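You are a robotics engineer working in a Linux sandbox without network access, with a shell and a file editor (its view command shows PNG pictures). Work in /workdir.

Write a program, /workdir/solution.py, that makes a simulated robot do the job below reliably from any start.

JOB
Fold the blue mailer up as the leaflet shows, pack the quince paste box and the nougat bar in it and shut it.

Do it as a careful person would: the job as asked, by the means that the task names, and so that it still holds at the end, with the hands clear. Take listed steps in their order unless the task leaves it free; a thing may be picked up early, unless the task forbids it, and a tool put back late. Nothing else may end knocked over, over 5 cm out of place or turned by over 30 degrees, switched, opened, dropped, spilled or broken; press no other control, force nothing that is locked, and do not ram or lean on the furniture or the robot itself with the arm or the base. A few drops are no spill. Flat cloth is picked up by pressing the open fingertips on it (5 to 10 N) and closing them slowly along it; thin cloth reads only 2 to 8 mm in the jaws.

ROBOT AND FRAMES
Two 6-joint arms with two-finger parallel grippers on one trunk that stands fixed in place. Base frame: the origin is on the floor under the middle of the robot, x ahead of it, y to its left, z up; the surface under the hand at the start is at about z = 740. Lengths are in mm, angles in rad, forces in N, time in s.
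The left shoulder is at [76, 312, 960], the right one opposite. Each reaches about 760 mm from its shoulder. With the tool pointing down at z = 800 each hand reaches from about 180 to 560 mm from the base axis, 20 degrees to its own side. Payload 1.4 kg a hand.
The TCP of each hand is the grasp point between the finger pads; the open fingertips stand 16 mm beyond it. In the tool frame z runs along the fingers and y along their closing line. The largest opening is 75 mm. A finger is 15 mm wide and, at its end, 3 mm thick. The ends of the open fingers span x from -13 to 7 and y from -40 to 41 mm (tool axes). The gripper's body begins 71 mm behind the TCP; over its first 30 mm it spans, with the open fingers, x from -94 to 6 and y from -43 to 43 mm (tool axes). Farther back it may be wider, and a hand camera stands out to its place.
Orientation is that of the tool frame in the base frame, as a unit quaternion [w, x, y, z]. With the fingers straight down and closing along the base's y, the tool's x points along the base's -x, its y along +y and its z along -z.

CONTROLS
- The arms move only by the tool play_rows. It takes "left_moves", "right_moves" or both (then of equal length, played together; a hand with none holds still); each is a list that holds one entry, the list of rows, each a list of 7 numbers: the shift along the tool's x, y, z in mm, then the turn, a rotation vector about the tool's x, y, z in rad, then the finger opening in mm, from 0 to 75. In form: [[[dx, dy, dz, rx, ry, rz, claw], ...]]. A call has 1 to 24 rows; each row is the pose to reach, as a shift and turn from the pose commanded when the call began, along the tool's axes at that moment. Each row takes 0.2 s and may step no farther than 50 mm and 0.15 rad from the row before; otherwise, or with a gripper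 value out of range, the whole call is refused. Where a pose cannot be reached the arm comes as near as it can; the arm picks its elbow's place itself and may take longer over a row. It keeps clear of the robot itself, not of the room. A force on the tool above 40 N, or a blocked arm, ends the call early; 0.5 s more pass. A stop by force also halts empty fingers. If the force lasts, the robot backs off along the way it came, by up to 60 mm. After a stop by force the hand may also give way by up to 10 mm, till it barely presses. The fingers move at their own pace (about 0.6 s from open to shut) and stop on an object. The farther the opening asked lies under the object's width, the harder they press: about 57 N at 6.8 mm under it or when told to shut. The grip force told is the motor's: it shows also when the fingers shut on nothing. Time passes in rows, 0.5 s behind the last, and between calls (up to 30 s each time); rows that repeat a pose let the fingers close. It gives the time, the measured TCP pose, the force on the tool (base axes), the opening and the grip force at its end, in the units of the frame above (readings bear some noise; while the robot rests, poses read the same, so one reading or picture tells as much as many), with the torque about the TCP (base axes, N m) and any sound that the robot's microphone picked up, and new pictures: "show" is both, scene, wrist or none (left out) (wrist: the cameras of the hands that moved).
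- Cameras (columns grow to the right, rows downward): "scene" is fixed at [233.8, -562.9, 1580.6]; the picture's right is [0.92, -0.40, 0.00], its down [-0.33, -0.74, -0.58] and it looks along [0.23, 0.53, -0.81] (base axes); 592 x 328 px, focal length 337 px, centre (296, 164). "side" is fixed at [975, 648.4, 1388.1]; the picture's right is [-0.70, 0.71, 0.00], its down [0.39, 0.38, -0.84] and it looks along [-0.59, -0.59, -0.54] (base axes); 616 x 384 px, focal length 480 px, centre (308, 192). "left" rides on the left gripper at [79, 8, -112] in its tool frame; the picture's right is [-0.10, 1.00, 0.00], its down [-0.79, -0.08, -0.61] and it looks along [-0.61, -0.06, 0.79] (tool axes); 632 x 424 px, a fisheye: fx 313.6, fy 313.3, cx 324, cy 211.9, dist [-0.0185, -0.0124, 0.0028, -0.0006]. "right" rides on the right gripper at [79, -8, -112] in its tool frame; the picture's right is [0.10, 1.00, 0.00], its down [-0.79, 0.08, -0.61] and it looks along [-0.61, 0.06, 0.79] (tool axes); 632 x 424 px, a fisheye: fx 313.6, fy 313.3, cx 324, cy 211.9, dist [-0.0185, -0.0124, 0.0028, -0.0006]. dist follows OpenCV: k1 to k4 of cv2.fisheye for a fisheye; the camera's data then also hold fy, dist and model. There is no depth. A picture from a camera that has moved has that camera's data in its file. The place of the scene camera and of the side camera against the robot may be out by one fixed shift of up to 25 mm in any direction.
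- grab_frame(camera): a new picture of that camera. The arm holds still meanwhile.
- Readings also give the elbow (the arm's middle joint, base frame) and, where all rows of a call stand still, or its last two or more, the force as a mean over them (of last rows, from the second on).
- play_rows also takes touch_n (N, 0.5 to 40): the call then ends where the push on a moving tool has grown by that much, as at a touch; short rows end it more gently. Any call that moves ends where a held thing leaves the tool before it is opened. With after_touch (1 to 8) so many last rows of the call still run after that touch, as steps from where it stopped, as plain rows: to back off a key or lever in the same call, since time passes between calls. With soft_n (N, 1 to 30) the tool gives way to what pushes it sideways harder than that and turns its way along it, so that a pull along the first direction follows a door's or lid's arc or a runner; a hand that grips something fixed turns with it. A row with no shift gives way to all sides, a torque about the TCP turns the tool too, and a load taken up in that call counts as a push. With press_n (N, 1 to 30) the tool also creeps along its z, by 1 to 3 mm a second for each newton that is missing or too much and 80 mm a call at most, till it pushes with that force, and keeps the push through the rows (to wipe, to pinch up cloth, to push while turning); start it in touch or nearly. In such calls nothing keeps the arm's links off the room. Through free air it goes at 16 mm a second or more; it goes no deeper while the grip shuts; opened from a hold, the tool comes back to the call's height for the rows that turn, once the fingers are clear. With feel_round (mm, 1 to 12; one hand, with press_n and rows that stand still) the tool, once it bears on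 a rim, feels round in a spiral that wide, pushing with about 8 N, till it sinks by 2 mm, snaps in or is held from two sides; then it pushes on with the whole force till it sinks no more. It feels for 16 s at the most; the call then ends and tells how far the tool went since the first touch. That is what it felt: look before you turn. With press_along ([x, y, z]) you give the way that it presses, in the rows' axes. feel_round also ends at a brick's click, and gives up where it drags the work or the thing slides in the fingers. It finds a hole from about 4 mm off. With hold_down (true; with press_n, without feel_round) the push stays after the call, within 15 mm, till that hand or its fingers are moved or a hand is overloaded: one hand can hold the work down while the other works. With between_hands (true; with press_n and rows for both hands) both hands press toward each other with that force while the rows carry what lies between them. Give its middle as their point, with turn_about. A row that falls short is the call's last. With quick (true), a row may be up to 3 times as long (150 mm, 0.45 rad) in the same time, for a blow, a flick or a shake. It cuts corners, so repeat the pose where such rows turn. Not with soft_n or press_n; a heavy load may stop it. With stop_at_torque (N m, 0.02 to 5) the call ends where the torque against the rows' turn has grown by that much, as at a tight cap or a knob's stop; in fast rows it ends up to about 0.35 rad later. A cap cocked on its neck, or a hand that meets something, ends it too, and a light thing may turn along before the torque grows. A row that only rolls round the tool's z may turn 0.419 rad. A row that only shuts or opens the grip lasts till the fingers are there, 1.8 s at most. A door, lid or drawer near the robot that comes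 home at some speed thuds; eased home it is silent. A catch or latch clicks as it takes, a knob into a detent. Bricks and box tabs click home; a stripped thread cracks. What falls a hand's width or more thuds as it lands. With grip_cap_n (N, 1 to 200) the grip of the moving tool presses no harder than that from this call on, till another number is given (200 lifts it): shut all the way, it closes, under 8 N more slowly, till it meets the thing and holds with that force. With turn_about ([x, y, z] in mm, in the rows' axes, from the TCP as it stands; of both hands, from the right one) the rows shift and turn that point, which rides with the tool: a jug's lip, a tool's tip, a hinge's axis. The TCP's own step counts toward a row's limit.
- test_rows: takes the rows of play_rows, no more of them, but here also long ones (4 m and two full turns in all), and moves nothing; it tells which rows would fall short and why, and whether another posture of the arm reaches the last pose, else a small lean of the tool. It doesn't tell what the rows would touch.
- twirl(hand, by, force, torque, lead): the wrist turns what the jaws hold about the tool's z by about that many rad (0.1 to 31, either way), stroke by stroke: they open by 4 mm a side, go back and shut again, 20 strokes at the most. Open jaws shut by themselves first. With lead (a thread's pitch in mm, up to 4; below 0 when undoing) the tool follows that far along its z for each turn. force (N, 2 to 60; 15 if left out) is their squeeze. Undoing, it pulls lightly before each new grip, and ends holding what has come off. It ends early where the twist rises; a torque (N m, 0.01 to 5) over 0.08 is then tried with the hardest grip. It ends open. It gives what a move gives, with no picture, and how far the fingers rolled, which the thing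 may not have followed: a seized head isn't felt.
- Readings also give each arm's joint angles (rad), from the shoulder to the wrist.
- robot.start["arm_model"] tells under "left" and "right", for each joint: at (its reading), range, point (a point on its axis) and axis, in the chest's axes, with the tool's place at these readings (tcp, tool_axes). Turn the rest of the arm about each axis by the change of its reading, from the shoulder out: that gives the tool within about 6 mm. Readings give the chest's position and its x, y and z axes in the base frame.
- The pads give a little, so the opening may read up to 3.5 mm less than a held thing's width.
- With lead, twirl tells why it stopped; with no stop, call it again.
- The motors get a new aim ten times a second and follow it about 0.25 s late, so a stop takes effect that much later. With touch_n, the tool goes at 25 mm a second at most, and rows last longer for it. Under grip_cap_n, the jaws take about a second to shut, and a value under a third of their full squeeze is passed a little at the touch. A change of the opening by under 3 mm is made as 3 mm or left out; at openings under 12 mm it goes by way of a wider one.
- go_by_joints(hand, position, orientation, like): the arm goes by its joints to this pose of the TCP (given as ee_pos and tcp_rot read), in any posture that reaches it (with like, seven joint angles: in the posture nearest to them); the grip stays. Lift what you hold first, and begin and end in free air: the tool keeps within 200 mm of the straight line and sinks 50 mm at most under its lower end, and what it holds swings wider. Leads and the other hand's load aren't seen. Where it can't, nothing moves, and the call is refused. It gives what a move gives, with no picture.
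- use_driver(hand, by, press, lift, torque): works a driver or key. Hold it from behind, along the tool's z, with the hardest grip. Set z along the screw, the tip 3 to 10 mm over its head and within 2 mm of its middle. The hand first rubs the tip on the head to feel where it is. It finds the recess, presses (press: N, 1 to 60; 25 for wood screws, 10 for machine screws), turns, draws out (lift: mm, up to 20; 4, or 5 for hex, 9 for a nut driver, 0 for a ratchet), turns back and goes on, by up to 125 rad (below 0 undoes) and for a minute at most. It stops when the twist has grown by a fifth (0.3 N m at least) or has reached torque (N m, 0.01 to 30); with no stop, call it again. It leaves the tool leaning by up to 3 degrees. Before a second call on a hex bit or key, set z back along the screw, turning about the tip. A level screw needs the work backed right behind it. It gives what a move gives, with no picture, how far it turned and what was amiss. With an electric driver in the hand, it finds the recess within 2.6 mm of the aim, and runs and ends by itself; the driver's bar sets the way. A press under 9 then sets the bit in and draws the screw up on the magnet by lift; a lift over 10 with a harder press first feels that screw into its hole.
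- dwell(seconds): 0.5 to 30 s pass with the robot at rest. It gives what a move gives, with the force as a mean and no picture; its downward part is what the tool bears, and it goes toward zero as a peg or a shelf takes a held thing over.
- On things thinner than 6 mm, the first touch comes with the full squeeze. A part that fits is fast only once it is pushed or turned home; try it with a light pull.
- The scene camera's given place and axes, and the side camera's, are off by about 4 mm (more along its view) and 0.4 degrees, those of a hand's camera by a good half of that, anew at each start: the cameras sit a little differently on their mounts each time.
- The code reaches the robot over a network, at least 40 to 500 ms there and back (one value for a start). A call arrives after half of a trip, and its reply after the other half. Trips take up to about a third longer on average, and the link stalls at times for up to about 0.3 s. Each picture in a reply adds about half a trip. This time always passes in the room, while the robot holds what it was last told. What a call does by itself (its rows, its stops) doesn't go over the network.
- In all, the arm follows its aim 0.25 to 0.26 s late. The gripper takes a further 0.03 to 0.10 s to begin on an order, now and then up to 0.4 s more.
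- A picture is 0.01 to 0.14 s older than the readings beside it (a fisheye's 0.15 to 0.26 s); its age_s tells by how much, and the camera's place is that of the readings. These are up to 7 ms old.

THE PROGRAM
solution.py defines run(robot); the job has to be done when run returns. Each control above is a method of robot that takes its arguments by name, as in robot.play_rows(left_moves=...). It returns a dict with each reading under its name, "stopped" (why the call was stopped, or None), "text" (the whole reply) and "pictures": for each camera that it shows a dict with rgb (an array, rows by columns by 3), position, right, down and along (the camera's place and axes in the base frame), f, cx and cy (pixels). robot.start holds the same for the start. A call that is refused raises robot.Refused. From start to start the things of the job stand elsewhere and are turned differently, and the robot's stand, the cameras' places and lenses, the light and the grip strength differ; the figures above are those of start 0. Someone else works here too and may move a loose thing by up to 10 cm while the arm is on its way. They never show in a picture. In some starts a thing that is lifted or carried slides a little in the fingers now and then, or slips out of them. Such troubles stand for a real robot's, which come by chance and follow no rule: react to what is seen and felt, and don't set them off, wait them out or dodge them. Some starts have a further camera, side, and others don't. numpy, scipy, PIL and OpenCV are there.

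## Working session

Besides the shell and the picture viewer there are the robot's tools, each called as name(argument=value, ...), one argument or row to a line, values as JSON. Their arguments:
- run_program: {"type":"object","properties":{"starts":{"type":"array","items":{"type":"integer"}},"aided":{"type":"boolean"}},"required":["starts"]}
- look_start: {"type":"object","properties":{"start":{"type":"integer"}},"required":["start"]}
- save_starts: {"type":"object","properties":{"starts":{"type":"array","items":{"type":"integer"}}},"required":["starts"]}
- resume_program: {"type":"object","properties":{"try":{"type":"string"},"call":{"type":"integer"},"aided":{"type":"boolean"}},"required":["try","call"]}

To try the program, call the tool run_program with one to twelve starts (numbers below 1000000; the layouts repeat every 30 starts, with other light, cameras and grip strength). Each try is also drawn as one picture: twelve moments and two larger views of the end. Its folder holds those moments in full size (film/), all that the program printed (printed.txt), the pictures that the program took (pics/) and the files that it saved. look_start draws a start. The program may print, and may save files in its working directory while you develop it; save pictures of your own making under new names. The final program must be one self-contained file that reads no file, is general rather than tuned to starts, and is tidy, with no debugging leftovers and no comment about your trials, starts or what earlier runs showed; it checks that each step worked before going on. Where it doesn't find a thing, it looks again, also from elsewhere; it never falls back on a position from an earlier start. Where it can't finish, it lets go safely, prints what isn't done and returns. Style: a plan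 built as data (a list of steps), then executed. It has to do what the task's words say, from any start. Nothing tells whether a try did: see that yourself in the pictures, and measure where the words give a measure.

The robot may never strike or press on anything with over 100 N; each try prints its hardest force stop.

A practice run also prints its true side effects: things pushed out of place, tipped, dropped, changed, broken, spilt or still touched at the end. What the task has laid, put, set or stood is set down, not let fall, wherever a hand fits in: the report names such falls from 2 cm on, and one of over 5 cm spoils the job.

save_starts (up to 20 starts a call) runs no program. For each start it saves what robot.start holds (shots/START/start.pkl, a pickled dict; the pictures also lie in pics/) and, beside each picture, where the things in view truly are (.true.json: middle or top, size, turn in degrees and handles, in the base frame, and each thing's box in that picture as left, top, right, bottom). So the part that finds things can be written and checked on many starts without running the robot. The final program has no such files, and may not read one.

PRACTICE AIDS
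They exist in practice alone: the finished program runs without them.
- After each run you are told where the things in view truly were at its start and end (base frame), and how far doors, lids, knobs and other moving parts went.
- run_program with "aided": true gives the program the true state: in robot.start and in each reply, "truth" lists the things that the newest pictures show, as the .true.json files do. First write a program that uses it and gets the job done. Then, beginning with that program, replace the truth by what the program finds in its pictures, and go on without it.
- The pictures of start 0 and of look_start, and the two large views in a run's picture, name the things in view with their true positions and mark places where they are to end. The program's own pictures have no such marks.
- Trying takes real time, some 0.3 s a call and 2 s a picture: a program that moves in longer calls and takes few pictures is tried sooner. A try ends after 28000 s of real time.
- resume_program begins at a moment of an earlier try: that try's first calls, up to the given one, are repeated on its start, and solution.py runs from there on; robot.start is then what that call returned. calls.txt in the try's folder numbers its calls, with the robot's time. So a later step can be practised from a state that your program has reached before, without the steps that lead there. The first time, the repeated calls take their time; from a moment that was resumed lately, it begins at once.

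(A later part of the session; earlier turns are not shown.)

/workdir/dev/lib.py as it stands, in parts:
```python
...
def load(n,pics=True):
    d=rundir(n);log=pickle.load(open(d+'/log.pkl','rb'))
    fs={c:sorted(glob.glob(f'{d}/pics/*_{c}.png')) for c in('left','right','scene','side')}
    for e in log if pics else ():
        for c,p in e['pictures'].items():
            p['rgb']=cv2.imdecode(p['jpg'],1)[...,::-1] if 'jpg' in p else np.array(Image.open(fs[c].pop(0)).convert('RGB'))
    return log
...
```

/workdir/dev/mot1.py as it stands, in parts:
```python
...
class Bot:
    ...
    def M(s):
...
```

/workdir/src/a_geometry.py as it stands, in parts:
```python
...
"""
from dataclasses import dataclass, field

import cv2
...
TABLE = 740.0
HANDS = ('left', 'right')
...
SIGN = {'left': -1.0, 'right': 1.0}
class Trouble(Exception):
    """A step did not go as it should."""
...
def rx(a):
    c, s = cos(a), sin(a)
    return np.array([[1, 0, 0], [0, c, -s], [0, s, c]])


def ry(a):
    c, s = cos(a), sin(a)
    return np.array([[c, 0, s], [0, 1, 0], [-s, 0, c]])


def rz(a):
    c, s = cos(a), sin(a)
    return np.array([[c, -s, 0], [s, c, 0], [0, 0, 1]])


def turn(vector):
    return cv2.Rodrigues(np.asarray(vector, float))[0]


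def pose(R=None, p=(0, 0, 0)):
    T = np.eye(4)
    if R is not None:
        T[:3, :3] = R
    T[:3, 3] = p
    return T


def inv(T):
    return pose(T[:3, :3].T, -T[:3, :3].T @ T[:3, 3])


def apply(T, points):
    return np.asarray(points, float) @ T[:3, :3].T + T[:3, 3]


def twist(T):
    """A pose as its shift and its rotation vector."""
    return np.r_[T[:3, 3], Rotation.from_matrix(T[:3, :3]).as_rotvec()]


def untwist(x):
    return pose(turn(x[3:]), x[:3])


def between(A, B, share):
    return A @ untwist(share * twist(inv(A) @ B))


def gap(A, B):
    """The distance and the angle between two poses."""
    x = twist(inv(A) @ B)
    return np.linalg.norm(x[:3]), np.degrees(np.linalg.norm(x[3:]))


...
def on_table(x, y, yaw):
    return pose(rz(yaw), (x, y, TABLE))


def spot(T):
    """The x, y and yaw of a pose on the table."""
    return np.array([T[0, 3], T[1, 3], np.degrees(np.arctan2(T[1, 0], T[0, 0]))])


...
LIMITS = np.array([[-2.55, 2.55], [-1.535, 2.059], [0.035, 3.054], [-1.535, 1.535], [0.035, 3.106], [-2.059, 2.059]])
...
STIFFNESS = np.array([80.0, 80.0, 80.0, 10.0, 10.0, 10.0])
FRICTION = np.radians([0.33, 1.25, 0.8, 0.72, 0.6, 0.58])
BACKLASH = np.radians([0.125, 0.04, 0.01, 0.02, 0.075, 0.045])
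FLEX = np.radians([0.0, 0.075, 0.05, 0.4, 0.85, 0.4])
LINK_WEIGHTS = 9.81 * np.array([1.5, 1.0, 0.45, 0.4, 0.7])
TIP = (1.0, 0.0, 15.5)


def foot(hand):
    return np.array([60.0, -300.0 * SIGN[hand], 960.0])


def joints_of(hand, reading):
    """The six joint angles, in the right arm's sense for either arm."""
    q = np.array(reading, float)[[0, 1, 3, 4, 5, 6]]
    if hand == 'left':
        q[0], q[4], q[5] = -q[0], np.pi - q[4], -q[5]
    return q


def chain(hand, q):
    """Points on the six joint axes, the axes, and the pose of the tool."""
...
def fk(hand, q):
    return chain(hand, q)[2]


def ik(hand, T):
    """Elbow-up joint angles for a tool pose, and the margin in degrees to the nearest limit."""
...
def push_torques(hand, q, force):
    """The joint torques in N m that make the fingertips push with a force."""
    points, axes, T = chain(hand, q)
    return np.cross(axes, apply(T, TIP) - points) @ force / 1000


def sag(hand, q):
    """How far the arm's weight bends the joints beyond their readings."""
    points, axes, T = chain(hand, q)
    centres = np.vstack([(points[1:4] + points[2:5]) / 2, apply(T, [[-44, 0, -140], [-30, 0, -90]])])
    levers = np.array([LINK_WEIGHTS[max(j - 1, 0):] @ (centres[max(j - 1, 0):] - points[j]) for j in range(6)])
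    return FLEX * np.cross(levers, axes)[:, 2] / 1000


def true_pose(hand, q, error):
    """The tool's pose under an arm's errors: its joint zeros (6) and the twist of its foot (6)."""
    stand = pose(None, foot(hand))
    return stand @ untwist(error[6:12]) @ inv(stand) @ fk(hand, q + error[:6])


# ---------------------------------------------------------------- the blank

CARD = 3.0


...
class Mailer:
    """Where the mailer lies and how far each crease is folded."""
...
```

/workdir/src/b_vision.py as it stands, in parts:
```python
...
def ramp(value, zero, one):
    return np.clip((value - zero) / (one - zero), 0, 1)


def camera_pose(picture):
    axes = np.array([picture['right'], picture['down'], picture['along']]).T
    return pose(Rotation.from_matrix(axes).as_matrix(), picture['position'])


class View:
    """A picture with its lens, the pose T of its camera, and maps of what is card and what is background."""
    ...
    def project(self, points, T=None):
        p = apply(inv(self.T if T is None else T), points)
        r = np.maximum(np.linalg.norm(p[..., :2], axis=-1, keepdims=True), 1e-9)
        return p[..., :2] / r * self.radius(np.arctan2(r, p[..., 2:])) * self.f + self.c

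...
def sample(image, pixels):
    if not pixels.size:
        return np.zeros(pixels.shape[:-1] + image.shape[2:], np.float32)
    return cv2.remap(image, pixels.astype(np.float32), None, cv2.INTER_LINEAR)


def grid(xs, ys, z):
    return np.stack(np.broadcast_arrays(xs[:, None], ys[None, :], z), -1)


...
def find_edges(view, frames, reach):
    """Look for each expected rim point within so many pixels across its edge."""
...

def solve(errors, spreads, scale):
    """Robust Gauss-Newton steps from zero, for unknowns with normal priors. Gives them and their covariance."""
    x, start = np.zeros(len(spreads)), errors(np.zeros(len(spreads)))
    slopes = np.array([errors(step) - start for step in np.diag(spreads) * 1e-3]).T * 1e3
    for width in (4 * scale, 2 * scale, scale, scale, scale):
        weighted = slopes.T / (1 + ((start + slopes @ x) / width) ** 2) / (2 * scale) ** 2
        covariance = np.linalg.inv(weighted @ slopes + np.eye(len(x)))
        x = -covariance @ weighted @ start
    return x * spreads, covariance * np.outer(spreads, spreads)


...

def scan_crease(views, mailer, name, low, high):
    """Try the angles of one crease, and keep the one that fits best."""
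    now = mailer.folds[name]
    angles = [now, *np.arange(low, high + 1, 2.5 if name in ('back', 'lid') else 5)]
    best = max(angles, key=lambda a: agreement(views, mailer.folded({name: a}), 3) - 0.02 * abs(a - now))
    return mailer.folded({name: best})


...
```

View /workdir/dev/m.png

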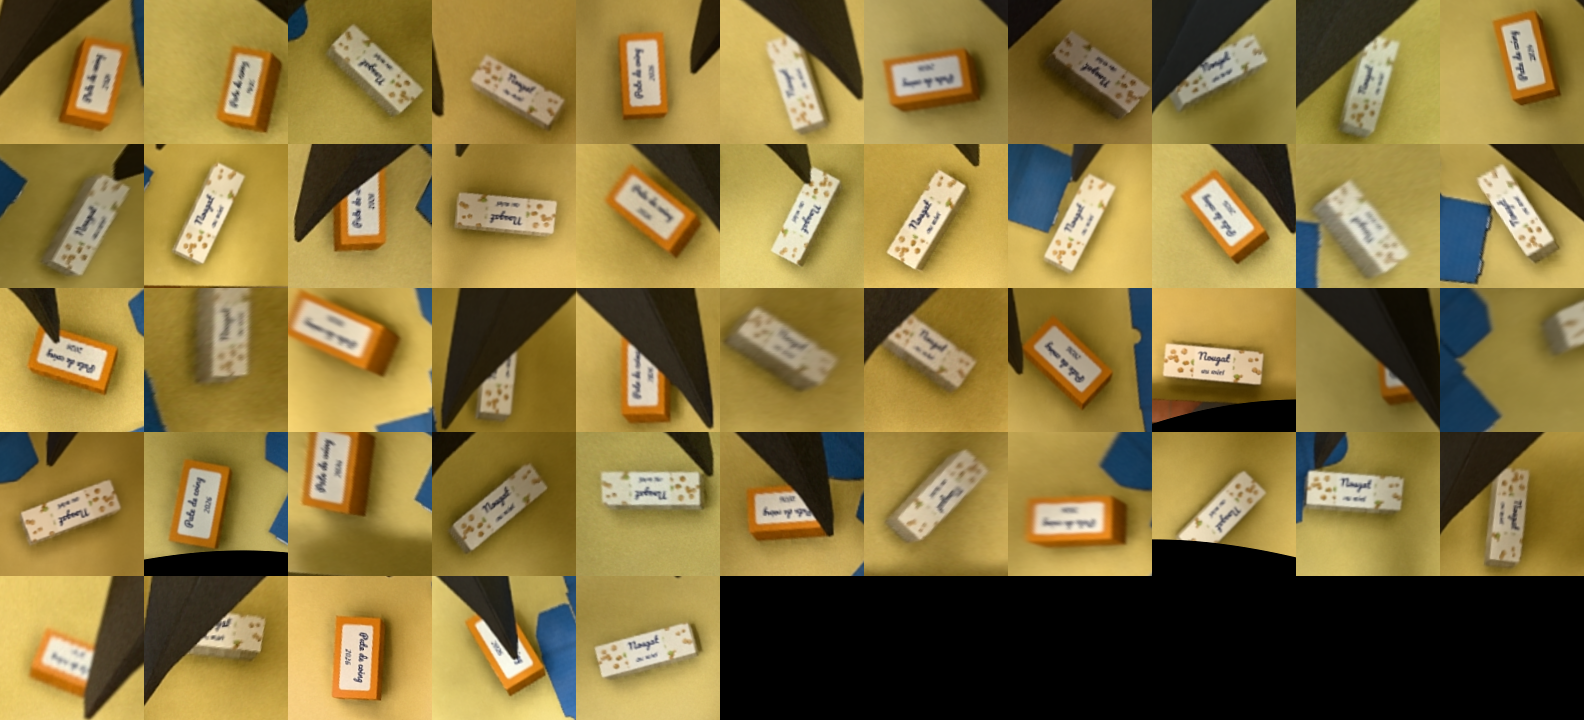

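```bash
cd /workdir/src && python3 - <<'E'
s=open('a_geometry.py').read()
s=s.replace('''

# ---------------------------------------------------------------- the blank
''','''

def room(hand, T):
    """How freely an arm takes a pose: the least of its joint margin and its gaps to table, trunk and itself."""
    q, margin = ik(hand, T)
    joints, axes, _ = chain(hand, q)
    camera = apply(T, CAMERA_CORNERS)
    points = np.vstack([camera, apply(T, BODY_CORNERS), joints[4] - 88 * axes[4] + 36 * BALL, joints[3] + 45 * BALL])
    trunk = np.linalg.norm(points - np.clip(points, *TRUNK), axis=1).min()
    forearm = np.linalg.norm(camera[:, None] - np.linspace(joints[2], joints[3], 9), axis=2).min() - 33
    return min(margin, (points[:, 2].min() - TABLE) / 1.2, trunk / 1.5, forearm / 1.5)


class Side:
    """A frame on the table as one hand works in it: mirrored for the left hand, so +x is the hand's own side."""

    def __init__(self, hand, M):
        self.M, self.sign = M, SIGN[hand]

    def _at(self, heading, R, point, tip):
        R = self.M[:3, :3] @ rz(90 + self.sign * (heading - 90)) @ R
        return pose(R, self.M[:3, 3] + self.vector(*point) - R @ np.multiply(tip, [1, self.sign, 1]))

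    def vector(self, x, y, z):
        return self.M[:3, :3] @ [self.sign * x, y, z]

    def upright(self, point, heading, pitch=0, lean=0, tip=TIP):
        """Fingers down, the gripper's body toward heading; it pitches back toward its camera and leans to its right."""
        return self._at(heading, rx(self.sign * lean) @ ry(180 - pitch), point, tip)

    def slanted(self, point, toward, tilt, roll=0, tip=TIP):
        """The hand tilts toward a direction and rolls about its fingers; at no roll its camera is below."""
        return self._at(toward + 180, ry(180 - tilt) @ rz(self.sign * roll), point, tip)

    def tip_of(self, T, tip=TIP):
        return apply(inv(self.M) @ T, np.multiply(tip, [1, self.sign, 1])) * [self.sign, 1, 1]


# ---------------------------------------------------------------- the blank
''')
s=s.replace('''TIP = (1.0, 0.0, 15.5)
''','''TIP, TIP_CORNER = (1.0, 0.0, 15.5), (7.0, 0.0, 15.5)
CAMERA_CORNERS = list(product((62, 100), (-25, 25), (-140, -98)))
BODY_CORNERS = list(product((-94, 6), (-43, 43), (-101, -71)))
BALL = np.vstack([np.eye(3), -np.eye(3)])
TRUNK = ((-80, -400, 800), (160, 400, 860))
''').replace("from dataclasses import dataclass, field\n","import re\nfrom dataclasses import dataclass, field\nfrom itertools import product\n")
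open('a_geometry.py','w').write(s)

s=open('b_vision.py').read()
a=s.index('def solve(');b=s.index('def scan_crease')
s=s[:a]+'''def solve(errors, x, spreads, scale):
    """One robust Gauss-Newton step from x, for unknowns with normal priors. Gives them and their covariance."""
    start = errors(x)
    slopes = np.array([errors(x + step) - start for step in np.diag(spreads) * 1e-3]).T * 1e3
    x = x / spreads
    start = start - slopes @ x
    for width in (4 * scale, 2 * scale, scale, scale, scale):
        weighted = slopes.T / (1 + ((start + slopes @ x) / width) ** 2) / (2 * scale) ** 2
        covariance = np.linalg.inv(weighted @ slopes + np.eye(len(x)))
        x = -covariance @ weighted @ start
    return x * spreads, covariance * np.outer(spreads, spreads)


def fit_camera(view, mailer, reaches):
    """Move a view's camera till the mailer's edges fit. Gives the covariance of its twist and the edges."""
    frames, given, x = mailer.frames(), view.T, np.zeros(6)
    for reach in reaches:
        edges = find_edges(view, frames, reach)
        x, covariance = solve(lambda x: edges.errors(view, frames, given @ untwist(x)), x,
                              np.repeat([20, 0.07], 3), max(0.6, reach / 6))
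        view.T = given @ untwist(x)
    return covariance, edges


def fit_mailer(views, mailer, creases, reaches):
    """Adjust the mailer's place and the named creases till its edges fit."""
    count = 3 + len(creases)
    spreads = np.r_[20, 20, 10, np.full(len(creases), 5), np.full(3 * len(views), 0.002)]

    def changed(x):
        folds = {name: mailer.folds[name] + change for name, change in zip(creases, x[3:])}
        return Mailer(on_table(*(spot(mailer.M) + x[:3])), {**mailer.folds, **folds})

    def errors(x):
        frames = changed(x).frames()
        return np.concatenate([e.errors(view, frames, view.T @ pose(turn(wobble)))
                               for view, e, wobble in zip(views, found, x[count:].reshape(-1, 3))])

    best = np.zeros(len(spreads))
    for reach in reaches:
        found = [find_edges(view, changed(best).frames(), reach) for view in views]
        best = solve(errors, best, spreads, max(0.8, reach / 4))[0]
    return changed(best)


'''+s[b:]
s+='''def colours(view):
    """Maps of what in a view has the table's colour, is orange, or is pale."""
    red, green, blue = np.moveaxis(cv2.GaussianBlur(view.rgb, (0, 0), 0.8) + 10, -1, 0)
    warmth, paleness, lit = np.log(red / green), np.log(blue / green), ramp(red, 75, 95)
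    yellow = (lit > 0.5) & (warmth > -0.05) & (warmth < 0.33) & (paleness < -0.45)
    usual = np.median([warmth[yellow], paleness[yellow]], axis=1) if yellow.any() else (0.15, -0.8)
    orange = lit * ramp(warmth - usual[0], 0.14, 0.28)
    pale = lit * (1 - orange) * ramp(paleness / usual[1], 0.7, 0.5)
    return np.dstack([lit - orange - pale, orange, pale])


def search_item(views, item, near, span, cell):
    """The best match for an item on the table within span of a spot: its score (1 at best) and its pose."""
    length, width, height = item.size
    steps = np.arange(-span - 90.0, span + 91, cell)
    cells = grid(near[0] + steps, near[1] + steps, TABLE + height / 2)
    table, orange, pale, blue = np.moveaxis(
        sum(sample(np.dstack([colours(view), view.layers[..., 1]]), view.project(cells)) for view in views), -1, 0)
    seen = np.maximum(table + orange + pale + blue, 1)
    offsets = cell * np.arange(-(80 // cell), 80 // cell + 1)
    inside = abs(steps) <= span
    matches = []
    for yaw in np.arange(0, 180, cell * 1.5):
        local = abs(grid(offsets, offsets, 0) @ rz(yaw))
        beyond = np.maximum(local[..., 0] - length / 2, local[..., 1] - width / 2)
        within, core = ramp(beyond, cell / 2, -cell / 2), ramp(beyond, -6, -10)
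        border = orange if item.orange else pale - orange
        score = sum(cv2.filter2D(layer / seen, -1, part / part.sum()) / 3 for part, layer in (
            (core, pale - table - blue), (within - core, border - table - blue),
            (ramp(beyond, 14, 10) - within, table + blue - orange - pale)))
        score = np.where(np.outer(inside, inside), score, -1)
        i, j = np.unravel_index(score.argmax(), score.shape)
        matches.append((score[i, j], *cells[i, j, :2], yaw))
    return max(matches)[0], on_table(*max(matches)[1:])


'''
open('b_vision.py','w').write(s)
E
cat > c_motion.py <<'E'
# ---------------------------------------------------------------- moving

OPEN, FULL_GRIP = 75.0, 200.0
FREE = np.zeros(3)


@dataclass
class Way:
    """A waypoint: tool pose, finger opening, push, mm a row, least number of rows. What is left out stays as it is."""
    T: np.ndarray = None
    opening: float = None
    push: np.ndarray = None
    pace: float = None
    rows: int = 1


def down(newtons):
    return np.array([0.0, 0.0, -newtons])


class Arm:
    """One arm: its readings, its calibration, and the commands that bring its soft joints to a true pose and push."""

    def __init__(self, hand, reply):
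        self.hand, self.error, self.mount = hand, np.zeros(18), None
        self.command, self.push = None, FREE
        self.lead, self.bias = np.zeros(6), np.zeros(6)
        self.read(reply)
        self.goal, self.grip = self.T, min(self.opening, OPEN)

    def read(self, reply):
        w, x, y, z = reply[f'{self.hand}_tcp_rot']
        self.reading = pose(Rotation.from_quat([x, y, z, w]).as_matrix(), reply[f'{self.hand}_ee_pos'])
        self.opening = reply[f'{self.hand}_opening']
        if self.command is None:
            self.command = self.reading
        q = joints_of(self.hand, reply[f'{self.hand}_joint angles'])
        drive = np.clip(2 * (ik(self.hand, self.command)[0] - q) / FRICTION, -1, 1)
        self.q = q + sag(self.hand, q) - BACKLASH * drive - FLEX * push_torques(self.hand, q, self.push)

    @property
    def T(self):
        return true_pose(self.hand, self.q, self.error)

    def camera(self, q, error):
        return true_pose(self.hand, q, error) @ self.mount @ untwist(error[12:])

    def joints_for(self, T):
        stand = pose(None, foot(self.hand))
        return ik(self.hand, stand @ inv(untwist(self.error[6:12])) @ inv(stand) @ T)[0] - self.error[:6]

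    def command_for(self, T, push):
        """Take a pose as the next goal, and give the command that allows for sag, friction and the push."""
        q = self.joints_for(T)
        self.lead = np.clip(self.lead + (q - self.joints_for(self.goal)) / np.radians(0.15), -1, 1)
        self.goal, self.push = T, push
        q = q - sag(self.hand, q) + push_torques(self.hand, q, push) / STIFFNESS
        return fk(self.hand, np.clip(q + self.lead * (FRICTION + BACKLASH) + self.bias, *(LIMITS + [0.01, -0.01]).T))

    def catch_up(self, gain):
        """Add a share of what the joints now fall short by to the commands that follow."""
        self.bias = np.clip(self.bias + gain * (self.joints_for(self.goal) - self.q), -0.12, 0.12)

    def rows(self, ways):
        """Waypoints as single rows of pose, opening and push."""
        T, opening, push, pace, rows = self.goal, self.grip, self.push, 30.0, []
        for way in ways:
            way = way if isinstance(way, Way) else Way(way)
            start, start_push = T, push
            T, opening, push, pace = (old if new is None else new for old, new in
                                      zip((T, opening, push, pace), (way.T, way.opening, way.push, way.pace)))
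            distance, angle = gap(start, T)
            count = int(np.ceil(max(way.rows, distance / pace,
                                    angle / min(6.5, pace) + np.linalg.norm(push - start_push) / 2.5)))
            rows += [(between(start, T, share), opening, start_push + share * (push - start_push))
                     for share in np.arange(1, count + 1) / count]
        return rows


class Rig:
    """The robot's arms, cameras and microphone."""

    def __init__(self, robot):
        self.robot, self.heard = robot, ''
        self.arms = {hand: Arm(hand, robot.start) for hand in HANDS}

    def call(self, control, **arguments):
        try:
            reply = getattr(self.robot, control)(**arguments)
        except self.robot.Refused as refusal:
            raise Trouble(f'{control} was refused: {refusal}') from refusal
        if 'left_ee_pos' in reply:
            for arm in self.arms.values():
                arm.read(reply)
        self.heard += str(reply.get('heard', ''))
        return reply

    def move(self, hand, *ways, squeeze=None):
        self.move_all({hand: ways}, squeeze)

    def move_all(self, ways, squeeze=None):
        """Take each hand through its waypoints, all at the same time."""
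        paths = {hand: self.arms[hand].rows(ways[hand]) for hand in ways}
        last, steps = {hand: self.arms[hand].command for hand in paths}, []
        for index in range(max(map(len, paths.values()))):
            commands = {}
            for hand, path in paths.items():
                T, self.arms[hand].grip, push = path[min(index, len(path) - 1)]
                commands[hand] = self.arms[hand].command_for(T, push)
            count = 1 + int(max(np.max(np.divide(gap(last[hand], commands[hand]), (47, 8))) for hand in paths))
            steps += [{hand: (between(last[hand], commands[hand], share), self.arms[hand].grip) for hand in paths}
                      for share in np.arange(1, count + 1) / count]
            last = commands
        while steps:
            steps = self.play(steps, squeeze)

    def play(self, steps, squeeze):
        """Send one call's worth of steps, and give those that are left."""
        arguments = {} if squeeze is None else {'grip_cap_n': squeeze}
        for hand in steps[0]:
            origin = inv(self.arms[hand].command)
            arguments[f'{hand}_moves'] = [[[*twist(origin @ step[hand][0]).tolist(), float(step[hand][1])]
                                           for step in steps[:24]]]
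        reply = self.call('play_rows', **arguments)
        short = [reply[key] for key in reply if 'out of reach' in key]
        for hand, (command, _) in steps[:24][-1].items():
            self.arms[hand].command = self.arms[hand].reading if short or reply['stopped'] else command
        if short or (reply['stopped'] and 'held thing' not in reply['stopped']):
            raise Trouble(f'the move ended early: {short or reply["stopped"]}')
        if not reply['stopped']:
            return steps[24:]
        row = re.search(r'stopped in row (\d+)', reply['text'])
        rest = steps[min(int(row.group(1)) if row else 24, len(steps)) - 1:]
        halfway = {hand: (between(self.arms[hand].command, T, 0.5), opening) for hand, (T, opening) in rest[0].items()}
        return [halfway] + rest

    def resync(self, hand):
        """In free air, command the hand's goal anew in absolute terms."""
        arm = self.arms[hand]
        command = arm.command_for(arm.goal, FREE)
        x, y, z, w = Rotation.from_matrix(command[:3, :3]).as_quat()
        self.call('go_by_joints', hand=hand, position=command[:3, 3].tolist(), orientation=[w, x, y, z])
        arm.command = command

    def settle(self, hand):
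        """In free air, work off what friction leaves between the hand and its goal."""
        arm = self.arms[hand]
        for _ in range(2):
            if np.linalg.norm(apply(arm.T, TIP) - apply(arm.goal, TIP)) < 0.8:
                return
            short = arm.joints_for(arm.goal) - arm.q
            back = (short * arm.lead < 0) & (abs(short) > np.radians(0.1))
            arm.lead = np.where(back, np.sign(short), arm.lead)
            arm.bias = np.where(back, -1, 1) * (arm.bias + short)
            self.move(hand, Way())

    def press(self, hand, push, squeeze=None):
        """Push from where the hand has got to, without straining toward its former goal."""
        arm = self.arms[hand]
        arm.goal, arm.lead, arm.bias = arm.T, np.zeros(6), np.zeros(6)
        self.move(hand, Way(push=push, rows=2), Way(), squeeze=squeeze)

    def wait(self, seconds):
        self.call('dwell', seconds=seconds)

    def view(self, camera):
        picture = self.call('grab_frame', camera=camera)['pictures'][camera]
        if camera not in self.arms:
            return View(picture, camera_pose(picture))
        arm = self.arms[camera]
        if arm.mount is None:
            arm.mount = inv(arm.reading) @ camera_pose(picture)
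        return View(picture, arm.camera(arm.q, arm.error))


E
cd ../dev && cat > v4.py <<'E'
from lib import *
W=on_table(0,0,-90)
for p,hd,pi in (((260,340,270),150,30),((260,340,270),150,35),((260,350,260),155,30),((280,330,270),150,32),((260,380,300),90,25),((260,300,230),90,0),((200,380,300),120,25),((380,350,280),60,20)):
    T=Side('right',W).upright(p,hd,pi);print(p,hd,pi,round(room('right',T)),np.degrees(ik('right',T)[0]),apply(T,[79,0,-112]))
P=pickle.load(open('items.pkl','rb'))
for (s,nm),p in P.items():
    h='left' if nm[0]=='q' else 'right';I=on_table(p[0],p[1],p[3])
    c=max((min(room(h,Side(h,I).upright((0,0,4),hd,pi)),12)-abs(pi-5)*.1,pi) for hd in(0,180) for pi in range(-25,46,5))
    if c[0]<11.5: print(s,nm[0],round(c[0]),c[1],end=' | ')
E
python3 v4.py
```

```text
(260, 340, 270) 150 30 18 [ -1.1  -7.6 102.3  69.7  64.  -57.5] [ 274.4 -373.7 1081.4]
(260, 340, 270) 150 35 21 [ -4.3  -9.7 105.4  67.4  58.9 -59.5] [ 271.5 -378.7 1069.7]
(260, 350, 260) 155 30 18 [ -1.5  -4.1 101.4  69.8  62.7 -63.4] [ 294.5 -379.  1071.4]
(280, 330, 270) 150 32 16 [ -7.2  -9.5 104.3  71.6  60.8 -63.6] [ 263.1 -395.8 1076.8]
(260, 380, 300) 90 25 21 [ 8.  -1.6 90.  66.9 93.4  7.3] [ 255.4 -260.  1122.6]
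(260, 300, 230) 90 0 11 [ 8.   3.4 99.9 76.8 90.   8. ] [ 222.  -260.  1097.5]
(200, 380, 300) 120 25 21 [ 15.8   1.4  86.9  67.4  84.1 -12.9] [ 272.1 -262.3 1122.6]
(380, 350, 280) 60 20 19 [-14.4  -2.1  93.9  68.9  95.3  14.7] [ 248.8 -321.5 1113.1]
2 n -15 45 | 3 q -53 40 | 10 q 10 -15 | 12 q 10 30 | 20 q 11 15 | 21 q 11 15 | 21 n -25 0 | 23 q 11 15 | 27 n 10 30 | 28 n 10 -15 | 
```

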